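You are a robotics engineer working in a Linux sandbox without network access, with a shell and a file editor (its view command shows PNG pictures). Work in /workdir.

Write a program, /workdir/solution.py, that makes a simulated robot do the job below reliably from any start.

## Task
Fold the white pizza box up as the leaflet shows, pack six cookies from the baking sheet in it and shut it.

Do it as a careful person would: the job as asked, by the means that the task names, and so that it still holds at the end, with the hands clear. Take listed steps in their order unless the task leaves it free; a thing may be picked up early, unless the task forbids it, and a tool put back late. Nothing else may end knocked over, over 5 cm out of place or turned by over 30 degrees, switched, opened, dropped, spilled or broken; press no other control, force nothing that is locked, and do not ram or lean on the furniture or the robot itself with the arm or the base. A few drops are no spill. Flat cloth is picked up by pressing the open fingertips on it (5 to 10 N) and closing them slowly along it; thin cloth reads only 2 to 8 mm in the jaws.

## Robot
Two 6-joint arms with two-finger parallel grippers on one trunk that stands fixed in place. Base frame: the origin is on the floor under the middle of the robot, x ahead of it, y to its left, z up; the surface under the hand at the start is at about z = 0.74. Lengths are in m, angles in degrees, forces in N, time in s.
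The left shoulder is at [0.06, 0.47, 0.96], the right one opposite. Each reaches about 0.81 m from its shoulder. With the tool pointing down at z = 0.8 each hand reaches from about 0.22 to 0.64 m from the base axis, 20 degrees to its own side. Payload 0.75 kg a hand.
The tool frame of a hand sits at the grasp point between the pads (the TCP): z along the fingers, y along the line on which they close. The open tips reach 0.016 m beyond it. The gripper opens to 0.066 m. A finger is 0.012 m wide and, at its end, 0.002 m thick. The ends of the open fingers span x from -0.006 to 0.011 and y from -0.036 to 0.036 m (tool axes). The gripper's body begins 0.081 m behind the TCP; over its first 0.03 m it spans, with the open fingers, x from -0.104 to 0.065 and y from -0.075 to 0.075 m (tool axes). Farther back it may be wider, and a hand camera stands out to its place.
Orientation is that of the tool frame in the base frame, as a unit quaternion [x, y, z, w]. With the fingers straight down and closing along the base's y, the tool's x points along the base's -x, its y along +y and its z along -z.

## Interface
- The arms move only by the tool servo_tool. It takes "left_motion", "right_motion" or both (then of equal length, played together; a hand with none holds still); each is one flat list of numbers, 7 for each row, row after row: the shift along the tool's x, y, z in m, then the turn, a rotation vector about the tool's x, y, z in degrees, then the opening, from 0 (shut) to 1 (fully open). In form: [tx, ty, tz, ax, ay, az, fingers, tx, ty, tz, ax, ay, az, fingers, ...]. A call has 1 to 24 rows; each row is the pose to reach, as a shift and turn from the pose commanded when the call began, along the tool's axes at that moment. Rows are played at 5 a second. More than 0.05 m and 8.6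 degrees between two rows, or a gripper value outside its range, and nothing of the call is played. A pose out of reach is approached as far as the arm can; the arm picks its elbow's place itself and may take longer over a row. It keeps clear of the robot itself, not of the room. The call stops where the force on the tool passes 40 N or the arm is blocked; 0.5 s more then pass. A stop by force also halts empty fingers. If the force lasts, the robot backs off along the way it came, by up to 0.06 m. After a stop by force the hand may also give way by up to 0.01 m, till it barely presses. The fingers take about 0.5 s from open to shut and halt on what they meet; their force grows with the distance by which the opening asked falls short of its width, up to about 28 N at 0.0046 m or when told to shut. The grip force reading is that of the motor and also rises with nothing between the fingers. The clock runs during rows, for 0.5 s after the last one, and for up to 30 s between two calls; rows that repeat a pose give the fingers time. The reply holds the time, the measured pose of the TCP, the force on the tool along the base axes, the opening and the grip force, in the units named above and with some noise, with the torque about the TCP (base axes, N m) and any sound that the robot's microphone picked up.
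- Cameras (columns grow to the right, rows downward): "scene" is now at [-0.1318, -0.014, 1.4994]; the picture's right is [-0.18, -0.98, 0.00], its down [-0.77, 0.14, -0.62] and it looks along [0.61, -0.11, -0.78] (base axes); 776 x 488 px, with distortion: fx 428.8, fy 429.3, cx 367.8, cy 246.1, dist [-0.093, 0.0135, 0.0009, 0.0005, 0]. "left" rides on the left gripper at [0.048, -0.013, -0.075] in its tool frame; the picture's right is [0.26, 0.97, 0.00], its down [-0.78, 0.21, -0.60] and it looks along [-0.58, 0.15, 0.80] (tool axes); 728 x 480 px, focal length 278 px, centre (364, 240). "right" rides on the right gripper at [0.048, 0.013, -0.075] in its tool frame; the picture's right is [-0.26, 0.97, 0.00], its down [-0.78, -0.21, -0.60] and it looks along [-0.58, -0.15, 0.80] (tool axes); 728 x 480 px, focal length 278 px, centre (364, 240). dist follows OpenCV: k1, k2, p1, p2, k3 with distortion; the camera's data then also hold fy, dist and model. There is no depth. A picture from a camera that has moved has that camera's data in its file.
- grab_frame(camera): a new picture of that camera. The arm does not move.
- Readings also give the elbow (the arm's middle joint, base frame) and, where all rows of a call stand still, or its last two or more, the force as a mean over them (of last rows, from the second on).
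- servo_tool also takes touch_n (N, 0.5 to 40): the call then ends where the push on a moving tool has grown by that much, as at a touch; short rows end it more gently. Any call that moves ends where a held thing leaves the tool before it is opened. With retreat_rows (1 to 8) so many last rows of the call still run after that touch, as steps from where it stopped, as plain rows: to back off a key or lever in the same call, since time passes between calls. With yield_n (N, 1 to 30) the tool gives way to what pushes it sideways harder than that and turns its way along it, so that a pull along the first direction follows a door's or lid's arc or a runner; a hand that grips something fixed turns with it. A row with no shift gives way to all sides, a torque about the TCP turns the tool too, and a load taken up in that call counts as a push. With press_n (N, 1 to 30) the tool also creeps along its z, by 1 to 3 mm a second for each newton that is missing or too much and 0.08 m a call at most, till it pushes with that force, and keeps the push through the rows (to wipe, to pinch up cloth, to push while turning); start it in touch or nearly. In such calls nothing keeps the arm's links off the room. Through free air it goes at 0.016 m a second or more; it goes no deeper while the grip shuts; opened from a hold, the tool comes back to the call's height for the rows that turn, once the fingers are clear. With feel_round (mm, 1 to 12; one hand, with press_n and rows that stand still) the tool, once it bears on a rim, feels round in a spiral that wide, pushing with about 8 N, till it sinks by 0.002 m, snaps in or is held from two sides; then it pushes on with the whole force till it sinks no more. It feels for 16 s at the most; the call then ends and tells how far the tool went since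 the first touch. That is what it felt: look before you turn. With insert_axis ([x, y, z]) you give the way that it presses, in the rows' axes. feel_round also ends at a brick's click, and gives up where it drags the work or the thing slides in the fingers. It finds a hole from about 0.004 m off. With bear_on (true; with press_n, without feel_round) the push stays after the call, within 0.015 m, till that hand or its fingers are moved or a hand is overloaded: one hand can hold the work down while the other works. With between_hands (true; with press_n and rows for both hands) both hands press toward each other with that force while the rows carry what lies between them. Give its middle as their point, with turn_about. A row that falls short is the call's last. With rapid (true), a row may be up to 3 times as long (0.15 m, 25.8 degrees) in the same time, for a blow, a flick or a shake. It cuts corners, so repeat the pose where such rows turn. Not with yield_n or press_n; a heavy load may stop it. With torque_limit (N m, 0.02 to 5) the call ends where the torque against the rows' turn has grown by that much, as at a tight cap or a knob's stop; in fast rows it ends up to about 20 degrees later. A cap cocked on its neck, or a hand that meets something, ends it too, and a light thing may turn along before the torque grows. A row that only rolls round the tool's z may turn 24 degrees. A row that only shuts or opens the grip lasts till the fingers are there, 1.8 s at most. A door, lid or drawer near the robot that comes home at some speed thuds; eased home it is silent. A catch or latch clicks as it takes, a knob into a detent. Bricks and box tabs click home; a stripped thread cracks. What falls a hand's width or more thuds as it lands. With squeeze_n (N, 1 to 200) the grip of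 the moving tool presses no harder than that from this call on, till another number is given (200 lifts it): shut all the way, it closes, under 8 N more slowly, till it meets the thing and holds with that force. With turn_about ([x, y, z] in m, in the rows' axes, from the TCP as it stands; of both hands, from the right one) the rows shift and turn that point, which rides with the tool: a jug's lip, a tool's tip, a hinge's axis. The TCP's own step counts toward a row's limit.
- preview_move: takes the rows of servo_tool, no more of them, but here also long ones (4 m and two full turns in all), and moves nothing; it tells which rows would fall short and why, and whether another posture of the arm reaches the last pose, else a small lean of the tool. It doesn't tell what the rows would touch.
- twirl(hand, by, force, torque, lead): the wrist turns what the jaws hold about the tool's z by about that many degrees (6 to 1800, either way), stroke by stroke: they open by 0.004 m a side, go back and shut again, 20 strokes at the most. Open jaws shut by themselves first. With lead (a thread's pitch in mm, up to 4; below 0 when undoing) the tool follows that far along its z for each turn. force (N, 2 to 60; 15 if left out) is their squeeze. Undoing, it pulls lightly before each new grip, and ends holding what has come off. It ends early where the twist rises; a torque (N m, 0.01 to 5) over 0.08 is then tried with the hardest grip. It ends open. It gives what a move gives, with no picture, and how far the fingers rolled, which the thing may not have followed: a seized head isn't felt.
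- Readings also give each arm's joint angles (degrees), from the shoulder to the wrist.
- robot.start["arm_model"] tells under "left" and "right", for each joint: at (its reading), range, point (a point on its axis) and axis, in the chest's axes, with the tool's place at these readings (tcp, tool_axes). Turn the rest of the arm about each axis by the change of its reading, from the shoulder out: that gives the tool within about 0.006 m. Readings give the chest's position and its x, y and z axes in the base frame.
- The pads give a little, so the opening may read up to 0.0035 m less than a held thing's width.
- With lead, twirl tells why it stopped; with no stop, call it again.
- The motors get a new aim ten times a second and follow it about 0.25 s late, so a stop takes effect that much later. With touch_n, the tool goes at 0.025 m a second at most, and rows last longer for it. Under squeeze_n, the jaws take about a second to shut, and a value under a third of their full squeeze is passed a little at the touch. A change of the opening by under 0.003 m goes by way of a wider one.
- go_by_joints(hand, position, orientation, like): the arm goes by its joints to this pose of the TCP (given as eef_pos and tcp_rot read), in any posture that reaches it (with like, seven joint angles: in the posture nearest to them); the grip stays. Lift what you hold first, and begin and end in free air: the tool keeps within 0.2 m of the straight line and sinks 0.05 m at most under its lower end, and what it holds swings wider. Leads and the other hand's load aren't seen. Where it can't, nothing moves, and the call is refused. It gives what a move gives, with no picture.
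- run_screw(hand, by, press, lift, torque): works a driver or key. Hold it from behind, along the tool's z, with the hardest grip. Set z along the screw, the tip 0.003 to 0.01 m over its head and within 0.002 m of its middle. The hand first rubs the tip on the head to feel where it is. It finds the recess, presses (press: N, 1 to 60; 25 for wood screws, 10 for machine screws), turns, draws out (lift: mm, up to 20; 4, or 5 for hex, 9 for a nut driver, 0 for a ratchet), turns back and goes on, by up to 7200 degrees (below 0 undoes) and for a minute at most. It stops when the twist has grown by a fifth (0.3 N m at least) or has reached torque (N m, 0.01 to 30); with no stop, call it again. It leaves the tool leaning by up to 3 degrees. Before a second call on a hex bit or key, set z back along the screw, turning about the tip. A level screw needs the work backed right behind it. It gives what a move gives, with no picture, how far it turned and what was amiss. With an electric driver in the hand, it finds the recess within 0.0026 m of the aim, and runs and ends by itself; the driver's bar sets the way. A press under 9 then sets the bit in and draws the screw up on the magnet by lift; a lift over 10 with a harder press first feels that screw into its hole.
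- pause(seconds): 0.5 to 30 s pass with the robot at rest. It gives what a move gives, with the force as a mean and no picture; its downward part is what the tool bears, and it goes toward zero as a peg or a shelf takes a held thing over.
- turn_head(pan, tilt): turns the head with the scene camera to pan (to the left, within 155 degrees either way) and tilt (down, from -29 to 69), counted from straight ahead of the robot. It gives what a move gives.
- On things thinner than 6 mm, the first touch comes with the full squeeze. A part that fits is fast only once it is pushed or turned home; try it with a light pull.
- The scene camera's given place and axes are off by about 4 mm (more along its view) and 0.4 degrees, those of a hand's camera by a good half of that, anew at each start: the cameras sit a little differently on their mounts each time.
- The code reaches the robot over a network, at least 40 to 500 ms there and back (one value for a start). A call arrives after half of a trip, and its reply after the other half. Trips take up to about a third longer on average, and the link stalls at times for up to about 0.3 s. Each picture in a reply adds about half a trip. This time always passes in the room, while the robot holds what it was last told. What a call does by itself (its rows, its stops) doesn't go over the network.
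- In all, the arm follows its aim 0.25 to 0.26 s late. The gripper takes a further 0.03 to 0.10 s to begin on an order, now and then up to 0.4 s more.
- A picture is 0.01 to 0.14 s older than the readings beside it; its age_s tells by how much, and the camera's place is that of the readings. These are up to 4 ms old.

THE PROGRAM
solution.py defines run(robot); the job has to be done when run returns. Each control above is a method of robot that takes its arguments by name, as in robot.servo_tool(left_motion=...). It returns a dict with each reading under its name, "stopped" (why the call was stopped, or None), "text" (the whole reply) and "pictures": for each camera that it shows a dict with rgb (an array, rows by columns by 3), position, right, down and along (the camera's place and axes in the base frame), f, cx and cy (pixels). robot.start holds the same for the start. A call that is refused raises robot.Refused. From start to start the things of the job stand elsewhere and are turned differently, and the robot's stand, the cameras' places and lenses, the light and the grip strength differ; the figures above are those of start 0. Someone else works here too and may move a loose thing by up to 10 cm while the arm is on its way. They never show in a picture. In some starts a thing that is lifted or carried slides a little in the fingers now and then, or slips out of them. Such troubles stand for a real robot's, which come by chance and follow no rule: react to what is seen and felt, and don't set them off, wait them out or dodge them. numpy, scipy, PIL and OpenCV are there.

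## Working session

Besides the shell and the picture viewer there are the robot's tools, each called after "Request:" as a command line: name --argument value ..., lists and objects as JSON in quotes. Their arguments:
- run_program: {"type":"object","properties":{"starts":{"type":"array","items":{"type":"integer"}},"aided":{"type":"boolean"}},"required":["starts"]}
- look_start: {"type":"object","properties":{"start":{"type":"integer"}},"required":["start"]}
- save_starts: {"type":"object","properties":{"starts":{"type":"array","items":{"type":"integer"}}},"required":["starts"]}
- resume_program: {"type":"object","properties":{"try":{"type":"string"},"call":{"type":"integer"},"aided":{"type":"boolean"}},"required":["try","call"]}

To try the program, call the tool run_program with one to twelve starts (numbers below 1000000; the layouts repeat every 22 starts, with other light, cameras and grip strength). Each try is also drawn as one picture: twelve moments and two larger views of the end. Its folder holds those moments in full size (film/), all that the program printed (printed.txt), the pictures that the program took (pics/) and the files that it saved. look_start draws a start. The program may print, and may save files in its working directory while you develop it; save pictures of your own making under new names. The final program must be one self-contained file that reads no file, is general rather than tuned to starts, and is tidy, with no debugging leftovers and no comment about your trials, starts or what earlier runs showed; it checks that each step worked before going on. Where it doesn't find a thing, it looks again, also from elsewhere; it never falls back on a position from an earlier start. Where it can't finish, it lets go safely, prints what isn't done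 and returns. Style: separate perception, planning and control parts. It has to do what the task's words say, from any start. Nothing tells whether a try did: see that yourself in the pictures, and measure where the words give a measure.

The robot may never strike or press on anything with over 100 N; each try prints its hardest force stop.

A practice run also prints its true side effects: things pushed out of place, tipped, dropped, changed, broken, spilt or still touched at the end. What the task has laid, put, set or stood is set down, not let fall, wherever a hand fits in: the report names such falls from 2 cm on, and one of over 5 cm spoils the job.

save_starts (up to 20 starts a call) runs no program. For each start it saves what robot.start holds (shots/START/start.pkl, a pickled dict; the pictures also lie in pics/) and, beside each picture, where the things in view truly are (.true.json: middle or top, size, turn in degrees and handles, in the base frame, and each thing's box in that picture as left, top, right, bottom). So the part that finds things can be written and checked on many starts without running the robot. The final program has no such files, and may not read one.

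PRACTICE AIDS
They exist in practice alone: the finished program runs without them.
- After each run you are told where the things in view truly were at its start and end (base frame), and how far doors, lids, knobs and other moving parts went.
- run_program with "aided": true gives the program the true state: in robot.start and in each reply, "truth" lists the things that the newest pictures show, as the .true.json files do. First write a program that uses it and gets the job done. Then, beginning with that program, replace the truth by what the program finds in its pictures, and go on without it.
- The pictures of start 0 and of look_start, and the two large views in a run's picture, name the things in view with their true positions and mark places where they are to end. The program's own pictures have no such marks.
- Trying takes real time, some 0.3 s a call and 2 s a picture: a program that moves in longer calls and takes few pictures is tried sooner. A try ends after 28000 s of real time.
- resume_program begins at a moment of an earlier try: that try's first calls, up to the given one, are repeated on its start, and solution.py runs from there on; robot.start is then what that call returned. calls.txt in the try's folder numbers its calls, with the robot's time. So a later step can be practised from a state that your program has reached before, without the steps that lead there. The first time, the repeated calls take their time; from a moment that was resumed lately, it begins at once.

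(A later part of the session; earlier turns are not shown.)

```bash
cd /workdir; tail -n +331 src/e_job.py; cat devrun.py; cat variant.py; cat build.py
```

```text
                self.scoop_front()
            else:
                self.arrange(lambda box: sum(plan.cost for plan in self.planner.roll(box, quick=True)))
                self.roll_front()

        self.persist("folding the front wall and locking it",
                     lambda: self.angle("front") > 83 and self.angle("rim", "inner") > 160, act, 9,
                     lambda: [front_guesses()])

    def scoop_front(self):
        lift, scoop = self.planner.scoop(self.box)
        grip = self.approach(lift)[1]
        poses = scoop.poses(self.box)
        self.pinch(self.right, grip)
        grip = grip._replace(opening=0)
        self.right.move([shifted(grip, UP * 0.036)], step=0.012)
        self.travel(self.left, poses[0])
        self.left.move(poses[1:3], step=0.012)
        self.right.move([shifted(grip, UP * MM)], step=0.012)
        self.left.move(poses[3:7], step=0.02)
        self.left.move(poses[7:], step=0.02, hold=3)
        self.left.move([poses[-2], poses[-3], backed(poses[-3], 0.05)], hold=0)
        self.right.let_go(0.055, 0.04)
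        self.eyes.look(self.left, [angles_between("front", 0, 70)], 5)

    def roll_front(self):
        hold, roll, lock = self.planner.roll(self.box)
        left, right = self.left, self.right
        grip = self.approach(hold)[1]
        self.pinch(right, grip)
        right.move([shifted(grip, -UP * MM, opening=0, lever=0)], hold=2)
        self.eyes.look(give=6)
        poses = self.approach(roll, alone=False)
        left.move(poses[1:5], step=0.008, swing=4, squeeze_n=200)
        for first in range(5, len(poses), 2):
            left.move(poses[first:first + 2], step=0.008, swing=4)
        left.move([shifted(poses[-1], -UP * 2 * MM, opening=0)], hold=5)
        for _ in range(2):
            if left.width() > 0.0105:
                left.move([poses[-4]._replace(opening=0.036)], hold=3)
                left.reach(shifted(poses[-4], -UP * 7 * MM, opening=0.036))
                left.move([shifted(pose, -UP * 4 * MM) for pose in poses[-2:]], step=0.005)
                left.shut()
        right.move([grip._replace(opening=0, press=0)])
        right.let_go(0.055, 0.04)
        self.eyes.box = self.box.bent({"front": 90, "rim": 90, "inner": 88, "left side": 89, "right side": 89})
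        with contextlib.suppress(Setback):
            self.eyes.look(right)
        above, down = self.approach(self.planner.lock(self.box, left.body()), alone=False)
        right.reach(shifted(down, UP * 5 * MM, press=0))
        for press in (10, 18, 25):
            right.move([down._replace(press=press)], hold=2)
        for opening in (0.02, 0.035):
            left.move([left.aim()._replace(opening=opening)], hold=3)
        right.move([down._replace(press=0), shifted(above, UP * 0.01 + self.box.axes[:, 1] * 0.06)])
        left.let_go(0.04, 0.06)
        self.eyes.look(left, [front_guesses()])

    # --- cookies ---

    def packed(self):
        return [top for top in self.eyes.cookies if self.box.holds(top)]

    def pack(self):
        self.persist("placing the tray for packing", lambda: self.misses["placed"], self.place_tray, 3)
        self.persist("packing six cookies", lambda: len(self.packed()) >= 6, self.pack_one, 20)

    def place_tray(self):
        self.arrange(lambda box: self.planner.packing_cost(box) + self.planner.closing_cost(box))
        self.misses["placed"] += 1

    def take_stock(self):
        for arm in self.arms:
            self.park(arm)
        self.eyes.count_cookies(self.eyes.look().views[0])

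    def pack_one(self):
        """Bring one cookie to the next free place; if neither hand can do so alone, hand it on by way of the tray."""
        self.take_stock()
        inside, slots = self.packed(), slot_tops(self.box)
        free = [slot for slot in slots if all(math.dist(slot, top) > 0.032 for top in inside)]
        loose = sorted((top for top in self.eyes.cookies if not self.box.holds(top)), key=lambda top: top[1])
        if len(inside) >= 6:
            return
        if not free or not loose:
            raise Setback("no cookie or no room for one can be seen")
        relayed = [top for top in inside if math.dist(top, slots[-1]) < 0.032]
        walls = tray_balls(self.box, [top for top in inside if math.dist(top, slots[-1]) >= 0.032])
        ways = [(self.left, loose[0], free[0], 0), (self.right, loose[0], free[0], 2)]
        ways += [(self.right, top, free[0], -20) for top in relayed] or [(self.left, loose[0], free[-1], 12)]
        best = None
        for arm, top, slot, extra in ways:
            if best is None or best[0] > extra + 5:
                put = self.planner.cookie(arm, slot, walls, range(0, 36, 5))
                lean, _, flip = put.option
                take = self.planner.cookie(arm, top, walls, range(max(0, lean - 15), lean + 16, 5))
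                if lean and take.option[0]:
                    take = take._replace(option=(*take.option[:2], flip))
                if best is None or extra + put.cost + take.cost < best[0]:
                    best = extra + put.cost + take.cost, take, top, put, self.box.local(slot)
        self.move_cookie(*best[1:])

    def move_cookie(self, take, top, put, slot):
        arm = take.arm
        self.travel(arm, take.poses(top)[0]._replace(opening=OPEN))
        seen = self.eyes.cookies_near(self.eyes.hand_view(arm), top, 0.07)
        if not seen or math.dist(seen[0], top) > 0.025:
            raise Setback("the cookie is not where it was")
        above, grip = take.poses(seen[0])
        opening = 0.06 if self.box.holds(top) else OPEN
        arm.reach(shifted(grip, UP * 0.025, opening=opening))
        arm.reach(grip._replace(opening=opening))
        if not 0.045 < arm.shut(9, 0.04) < 0.053:
            raise Setback("the cookie is not between the fingers")
        rise = UP * COOKIE_RADIUS * abs(sin(put.option[0] - take.option[0]))
        self.travel(arm, put.poses(self.box.at(*slot) + rise)[0]._replace(opening=None))
        self.set_cookie_down(put, slot, rise)

    def set_cookie_down(self, put, slot, rise):
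        arm, before = put.arm, self.box
        view = None
        with contextlib.suppress(Setback):
            view = self.eyes.look(arm).views[1]
        if arm.width() < 0.044:
            raise Setback("the cookie has slipped out of the fingers")
        top = self.box.at(*slot) + rise
        if math.dist(before.middle, self.box.middle) > 0.012:
            self.travel(arm, put.poses(top)[0]._replace(opening=None))
        elif view:
            held = top + arm.true_pose().tip - put.poses(top)[1].tip
            for seen in self.eyes.cookies_near(view, held, 0.045)[:1]:
                top = top - np.clip(seen - held, -6 * MM, 6 * MM)
        above, down = (pose._replace(opening=None) for pose in put.poses(top))
        arm.move([above], hold=0)
        arm.reach(shifted(down, UP * 7 * MM), step=0.015)
        with contextlib.suppress(Stopped):
            arm.move([down], step=1.5 * MM, touch_n=6)
        here = arm.aim()
        arm.move([here._replace(opening=0.056)], hold=2)
        arm.move([shifted(here, UP * 0.065)], hold=0)

    # --- lid ---

    def close_lid(self):
        def act():
            if self.angle("back", "lid") < 20:
                self.arrange(self.planner.closing_cost)
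            self.anchor()
            if self.angle("back", "lid") < 20:
                self.raise_lid()
            self.sweep_lid()
            self.tuck_lid()

        self.persist("shutting the lid", lambda: self.angle("back", "lid") > 174 and self.angle("back") > 78, act, 4,
                     lambda: [lid_guesses(), angles_between("flap", 30, 110, 4)])

    def anchor(self):
        down = self.approach(self.planner.anchor(self.box))[1]
        self.left.reach(shifted(down, UP * 5 * MM, press=0))
        self.left.move([down])

    def raise_lid(self):
        poses = self.approach(self.planner.raise_lid(self.box, self.left.body()), alone=False)
        self.pinch(self.right, poses[1], 8)
        self.right.move(poses[2:], step=0.015, swing=5, hold=5)
        self.link.wait(5)
        self.right.move(poses[-2:4:-1], step=0.02, hold=0)
        self.right.let_go(0.03, 0.05)
        self.eyes.box = self.box.bent({"back": 30})
        self.park(self.right)
        self.eyes.look(None, [[guess for guess in lid_guesses() if guess["lid"] < 40]])

    def sweep_lid(self):
        poses = self.planner.sweep(self.box, self.left.body()).poses(self.box)
        self.travel(self.right, poses[0])
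        for part in (poses[1:5], poses[5:8], poses[8:]):
            self.right.move(part, step=0.015, hold=2)

    def tuck_lid(self):
        left, right, box = self.left, self.right, self.box
        toward_lid, here = box.axes[:, 1], left.aim()
        left.move([shifted(here, UP * 3 * MM, press=0), shifted(here, UP * 0.08 - toward_lid * 0.07, press=0)], hold=0)
        poses = self.planner.tuck(box, right.body()).poses(box)
        left.travel(shifted(poses[0], UP * 0.02 - toward_lid * 0.04), 0.93)
        left.move(poses[:3], step=0.012)
        above, behind = self.planner.backstop(box).poses(box)
        right.move([shifted(backed(right.aim(), 0.03), toward_lid * 0.04)], hold=0)
        right.travel(above, 0.87)
        right.reach(behind)
        for first, last in ((3, 4), (4, 6), (6, 7), (7, 8), (8, 9), (9, 11), (11, 12)):
            left.move(poses[first:last], step=0.006, hold=2)
        self.link.wait(20)
        left.move([shifted(left.aim(), UP * rise) for rise in (0.003, 0.08)], hold=0)
        right.move([shifted(right.aim(), toward_lid * 0.01), shifted(right.aim(), toward_lid * 0.03 + UP * 0.08)], hold=0)
        self.eyes.box = box.bent({"back": 90, "lid": 90, "flap": 90})
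        for arm in self.arms:
            self.park(arm)
        self.eyes.look(None, [lid_guesses()])


WING_ANGLE = 88


def run(robot):
    job = Job(robot)
    try:
        job.run()
        print("Done: the box is folded, packed with six cookies and shut.")
    except (Unfinished, Setback) as reason:
        print(f"Not done: {reason}.")
    job.stand_clear()
import sys,os,re,time,pickle,traceback,glob;sys.path.insert(0,'/workdir')
import numpy as np,cv2
import job
from job import *
SH={'rs':'right side','ls':'left side','rfe':'right front ear','lfe':'left front ear','rbe':'right back ear','lbe':'left back ear','fw':'front','wt':'rim','iw':'inner','bw':'back','l':'lid','rlw':'right wing','llw':'left wing','lf':'flap'}
SN={v:k for k,v in SH.items()}
RESCUE=True
S=type('S',(),dict(n=0,clock=0,now={},cookies=[],film=False,job=None,rec=None,depth=0))
def log(*a):
    with open('log.txt','a') as f: f.write(f'{S.clock:4.0f} '+' '.join(map(str,a))+'\n')
def f1(v,d=0): return '['+' '.join(f'{x:.{d}f}' for x in v)+']'
_call=Link.call
def call(s,control,**k):
    S.n+=1;r=_call(s,control,**k);S.clock=r.get('clock',S.clock)
    if control=='grab_frame':
        for t in r.get('truth') or []:
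            n=t['name'].replace('white pizza box','').strip();n=''.join(w[0] for w in n.split()) if 'pizza' in t['name'] else n
            S.now[n or 'b']=t
        c=[np.array(t['centre']) for t in r.get('truth') or [] if t['name']=='cookie']
        if c: S.cookies=c
        p=r['pictures'][k['camera']];cv2.imwrite(f'p{S.n:04d}{k["camera"][0]}.jpg',p['rgb'][...,::-1],[1,92])
    snd=[l for l in r['text'].split('\n') if re.search('click|thud|sound|crack',l)]
    if snd: log('SOUND',' '.join(snd)[:120])
    if r.get('stopped'): log('STOP',r['stopped'][:150])
    elif 'short' in r['text']: log('SHORT',[l for l in r['text'].split('\n') if 'short' in l][0][:150])
    return r
Link.call=call
def truth_box(box):
    ang={SH[k]:t['now'] for k,t in S.now.items() if k in SH and 'now' in t};b=box.bent(ang);t=S.now.get('b')
    if t: b=b.placed(t['centre'][0],t['centre'][1],t['yaw']%360)
    return b,ang,t
def state(box,names=()):
    b,ang,t=truth_box(box);o=f'({box.x*1e3:.0f},{box.y*1e3:.0f},{box.yaw:.0f})'
    bad=False
    if t:
        e=[(box.x-b.x)*1e3,(box.y-b.y)*1e3,(box.yaw-b.yaw+180)%360-180];o+=f1(e)+(f't{t["tilt"]}' if t['tilt'] else '');bad=max(map(abs,e))>7
    for n in CREASES:
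        d=box.angles[n]-ang[n] if n in ang else None
        if n in names or d is not None and abs(d)>4: o+=f' {SN[n]}={box.angles[n]:.0f}'+(f'/{ang[n]:.0f}' if n in ang else '')
        bad|=d is not None and abs(d)>(25 if n in('rim','inner') else 12)
    return o,bad
_track=job.track
def track(views,box,guesses=(),give=3.):
    S.rec=dict(n=S.n,poses=[(v.position,v.axes,v.slack) for v in views],box=(box.x,box.y,box.yaw,box.angles),guesses=guesses,give=give,truth=dict(S.now),white=S.job.eyes.white)
    pickle.dump(S.rec,open(f'k{S.n:04d}.pkl','wb'));S.seen=_track(views,box,guesses,give);return S.seen
job.track=track
_look=Eyes.look
def look(e,arm=None,guesses=(),give=3.):
    S.now={};names=[n for o in guesses for n in o[0]];err=None
    try: seen=_look(e,arm,guesses,give)
    except Setback as x: err=x;seen=S.seen
    o,bad=state(seen.box,names)
    log(f' look#{S.n}{arm.hand[0] if arm else ""} m{seen.match:.2f}',o,*(['BAD'] if bad else []),*([f'ERR {err}'] if err else []))
    if RESCUE and S.now and(bad or err):
        e.box=truth_box(seen.box if not err else e.box)[0];return seen._replace(box=e.box)
    if err: raise err
    return seen
Eyes.look=look
def wrap(cls,name,before=None,after=None):
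    f=getattr(cls,name)
    def g(s,*a,**k):
        if before: before(s,*a)
        r=f(s,*a,**k)
        if after: after(s,r,*a)
        return r
    setattr(cls,name,g)
def opt(o): return re.sub(r'np.float64|[\' ]','',str(tuple(round(x,3) if isinstance(x,float) else SN.get(x,x) if isinstance(x,str) else x for x in o)))
wrap(Job,'persist',lambda j,what,*a:log('##',what))
wrap(Job,'approach',lambda j,p,*a:log(' plan',getattr(p.build,'__name__','lean').replace('_poses',''),p.arm.hand[0],opt(p.option),f'c{p.cost:.0f}'))
wrap(Eyes,'sight',None,lambda e,r,arm:log(' sight',arm.hand[0],r,f1(arm.errors[:6],1),f1(e.shift,1)))
wrap(Eyes,'tap',lambda e,arm,h:log(' tap',arm.hand[0],f'{(arm.true_pose().tip[2]-h)*1e3:.1f}',f1(arm.reading('force'))),lambda e,r,arm,h:log('   ',f1(arm.errors,1),f1(e.shift,1)))
wrap(Eyes,'find_blank',None,lambda e,r:log(' blank',r,*([state(e.box)[0],len(e.cookies),len(e.strangers)] if r else [])))
wrap(Arm,'shut',None,lambda a,r,*x:log(f'  shut {a.hand[0]} {r*1e3:.1f}'))
def near(c): return f1(min((c-t-UP*.008 for t in S.cookies),key=np.linalg.norm)*1e3) if S.cookies else ''
wrap(Eyes,'cookies_near',None,lambda e,r,v,top,span:log('  near',len(r),*([f1((r[0]-top)*1e3),'err',near(r[0])] if r else [])))
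wrap(Eyes,'count_cookies',None,lambda e,r,v:log('  count',len(e.cookies),[f1(e.box.local(c)[:2]) for c in e.cookies if e.box.holds(c)]))
wrap(Job,'move_cookie',lambda j,t,top,p,s:log(' cookie',t.arm.hand[0],t.option,p.option,f'c{t.cost:.0f}/{p.cost:.0f}',f1(s[:2])))
wrap(Job,'seat',None,lambda j,r,arm,l,*a:log(f'  seat rise {l.rise*1e3:.1f} F{arm.reading("force")[2]:.0f}'))
for n in('raise_lid','sweep_lid','tuck_lid','anchor','scoop_front','roll_front'): wrap(Job,n,lambda j,n=n:log(' >',n))
_move=Arm.move
def move(a,poses,*x,**k):
    try: _move(a,poses,*x,**k)
    finally:
        if S.film:
            S.now={};S.job.link.call('grab_frame',camera='scene');n=S.n
            if S.film>1: S.job.link.call('grab_frame',camera='left')
            b,ang,t=truth_box(S.job.box)
            log(f'   #{n}',a.hand[0],f1(b.local(a.true_pose().tip)),'e',f1((b.local(a.true_pose().tip)-b.local(poses[-1].tip))),'F',f1(a.reading('force')@b.axes),f'w{a.width()*1e3:.0f}',f'({b.x*1e3:.0f},{b.y*1e3:.0f},{b.yaw:.0f})',' '.join(f'{SN[n]}={ang[n]:.0f}' for n in('back','lid','flap','left wing','right wing') if n in ang))
Arm.move=move
wrap(Job,'sweep_lid',lambda j:setattr(S,'film',1));wrap(Job,'tuck_lid',lambda j:setattr(S,'film',2));wrap(Job,'stand_clear',lambda j:setattr(S,'film',0));wrap(Job,'park',lambda j,a:setattr(S,'film',0))
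wrap(Job,'__init__',None,lambda j,r,*a:setattr(S,'job',j))
def say(s): log('!!',s);print(s)
job.print=say
def run(robot):
    m=re.search(r'start(\d+)',os.getcwd());S.start=int(m.group(1)) if m else None
    if S.start is None:
        d={int(f.split('/')[-2]):np.abs(np.array(pickle.load(open(f,'rb'))['right_eef_pos'])-robot.start['right_eef_pos']).sum() for f in glob.glob('/workdir/shots/*/start.pkl')};S.start=min(d,key=d.get)
    log(os.getcwd(),S.start)
    for t in robot.start.get('truth') or []:
        if t['name']=='white pizza box': S.now['b']=t
    exec(open('/workdir/variant.py').read(),globals())
    t0=time.process_time()
    try: job.run(robot)
    except Exception: log(traceback.format_exc());print(traceback.format_exc()[-600:])
    log('end cpu',round(time.process_time()-t0),'calls',S.n)
job.WING_ANGLE=88 if S.start in(0,10,4) else 74
import glob
open('job.py','w').write(''.join(open(f).read() for f in sorted(glob.glob('/workdir/src/*.py'))).rstrip()+'\n')
```

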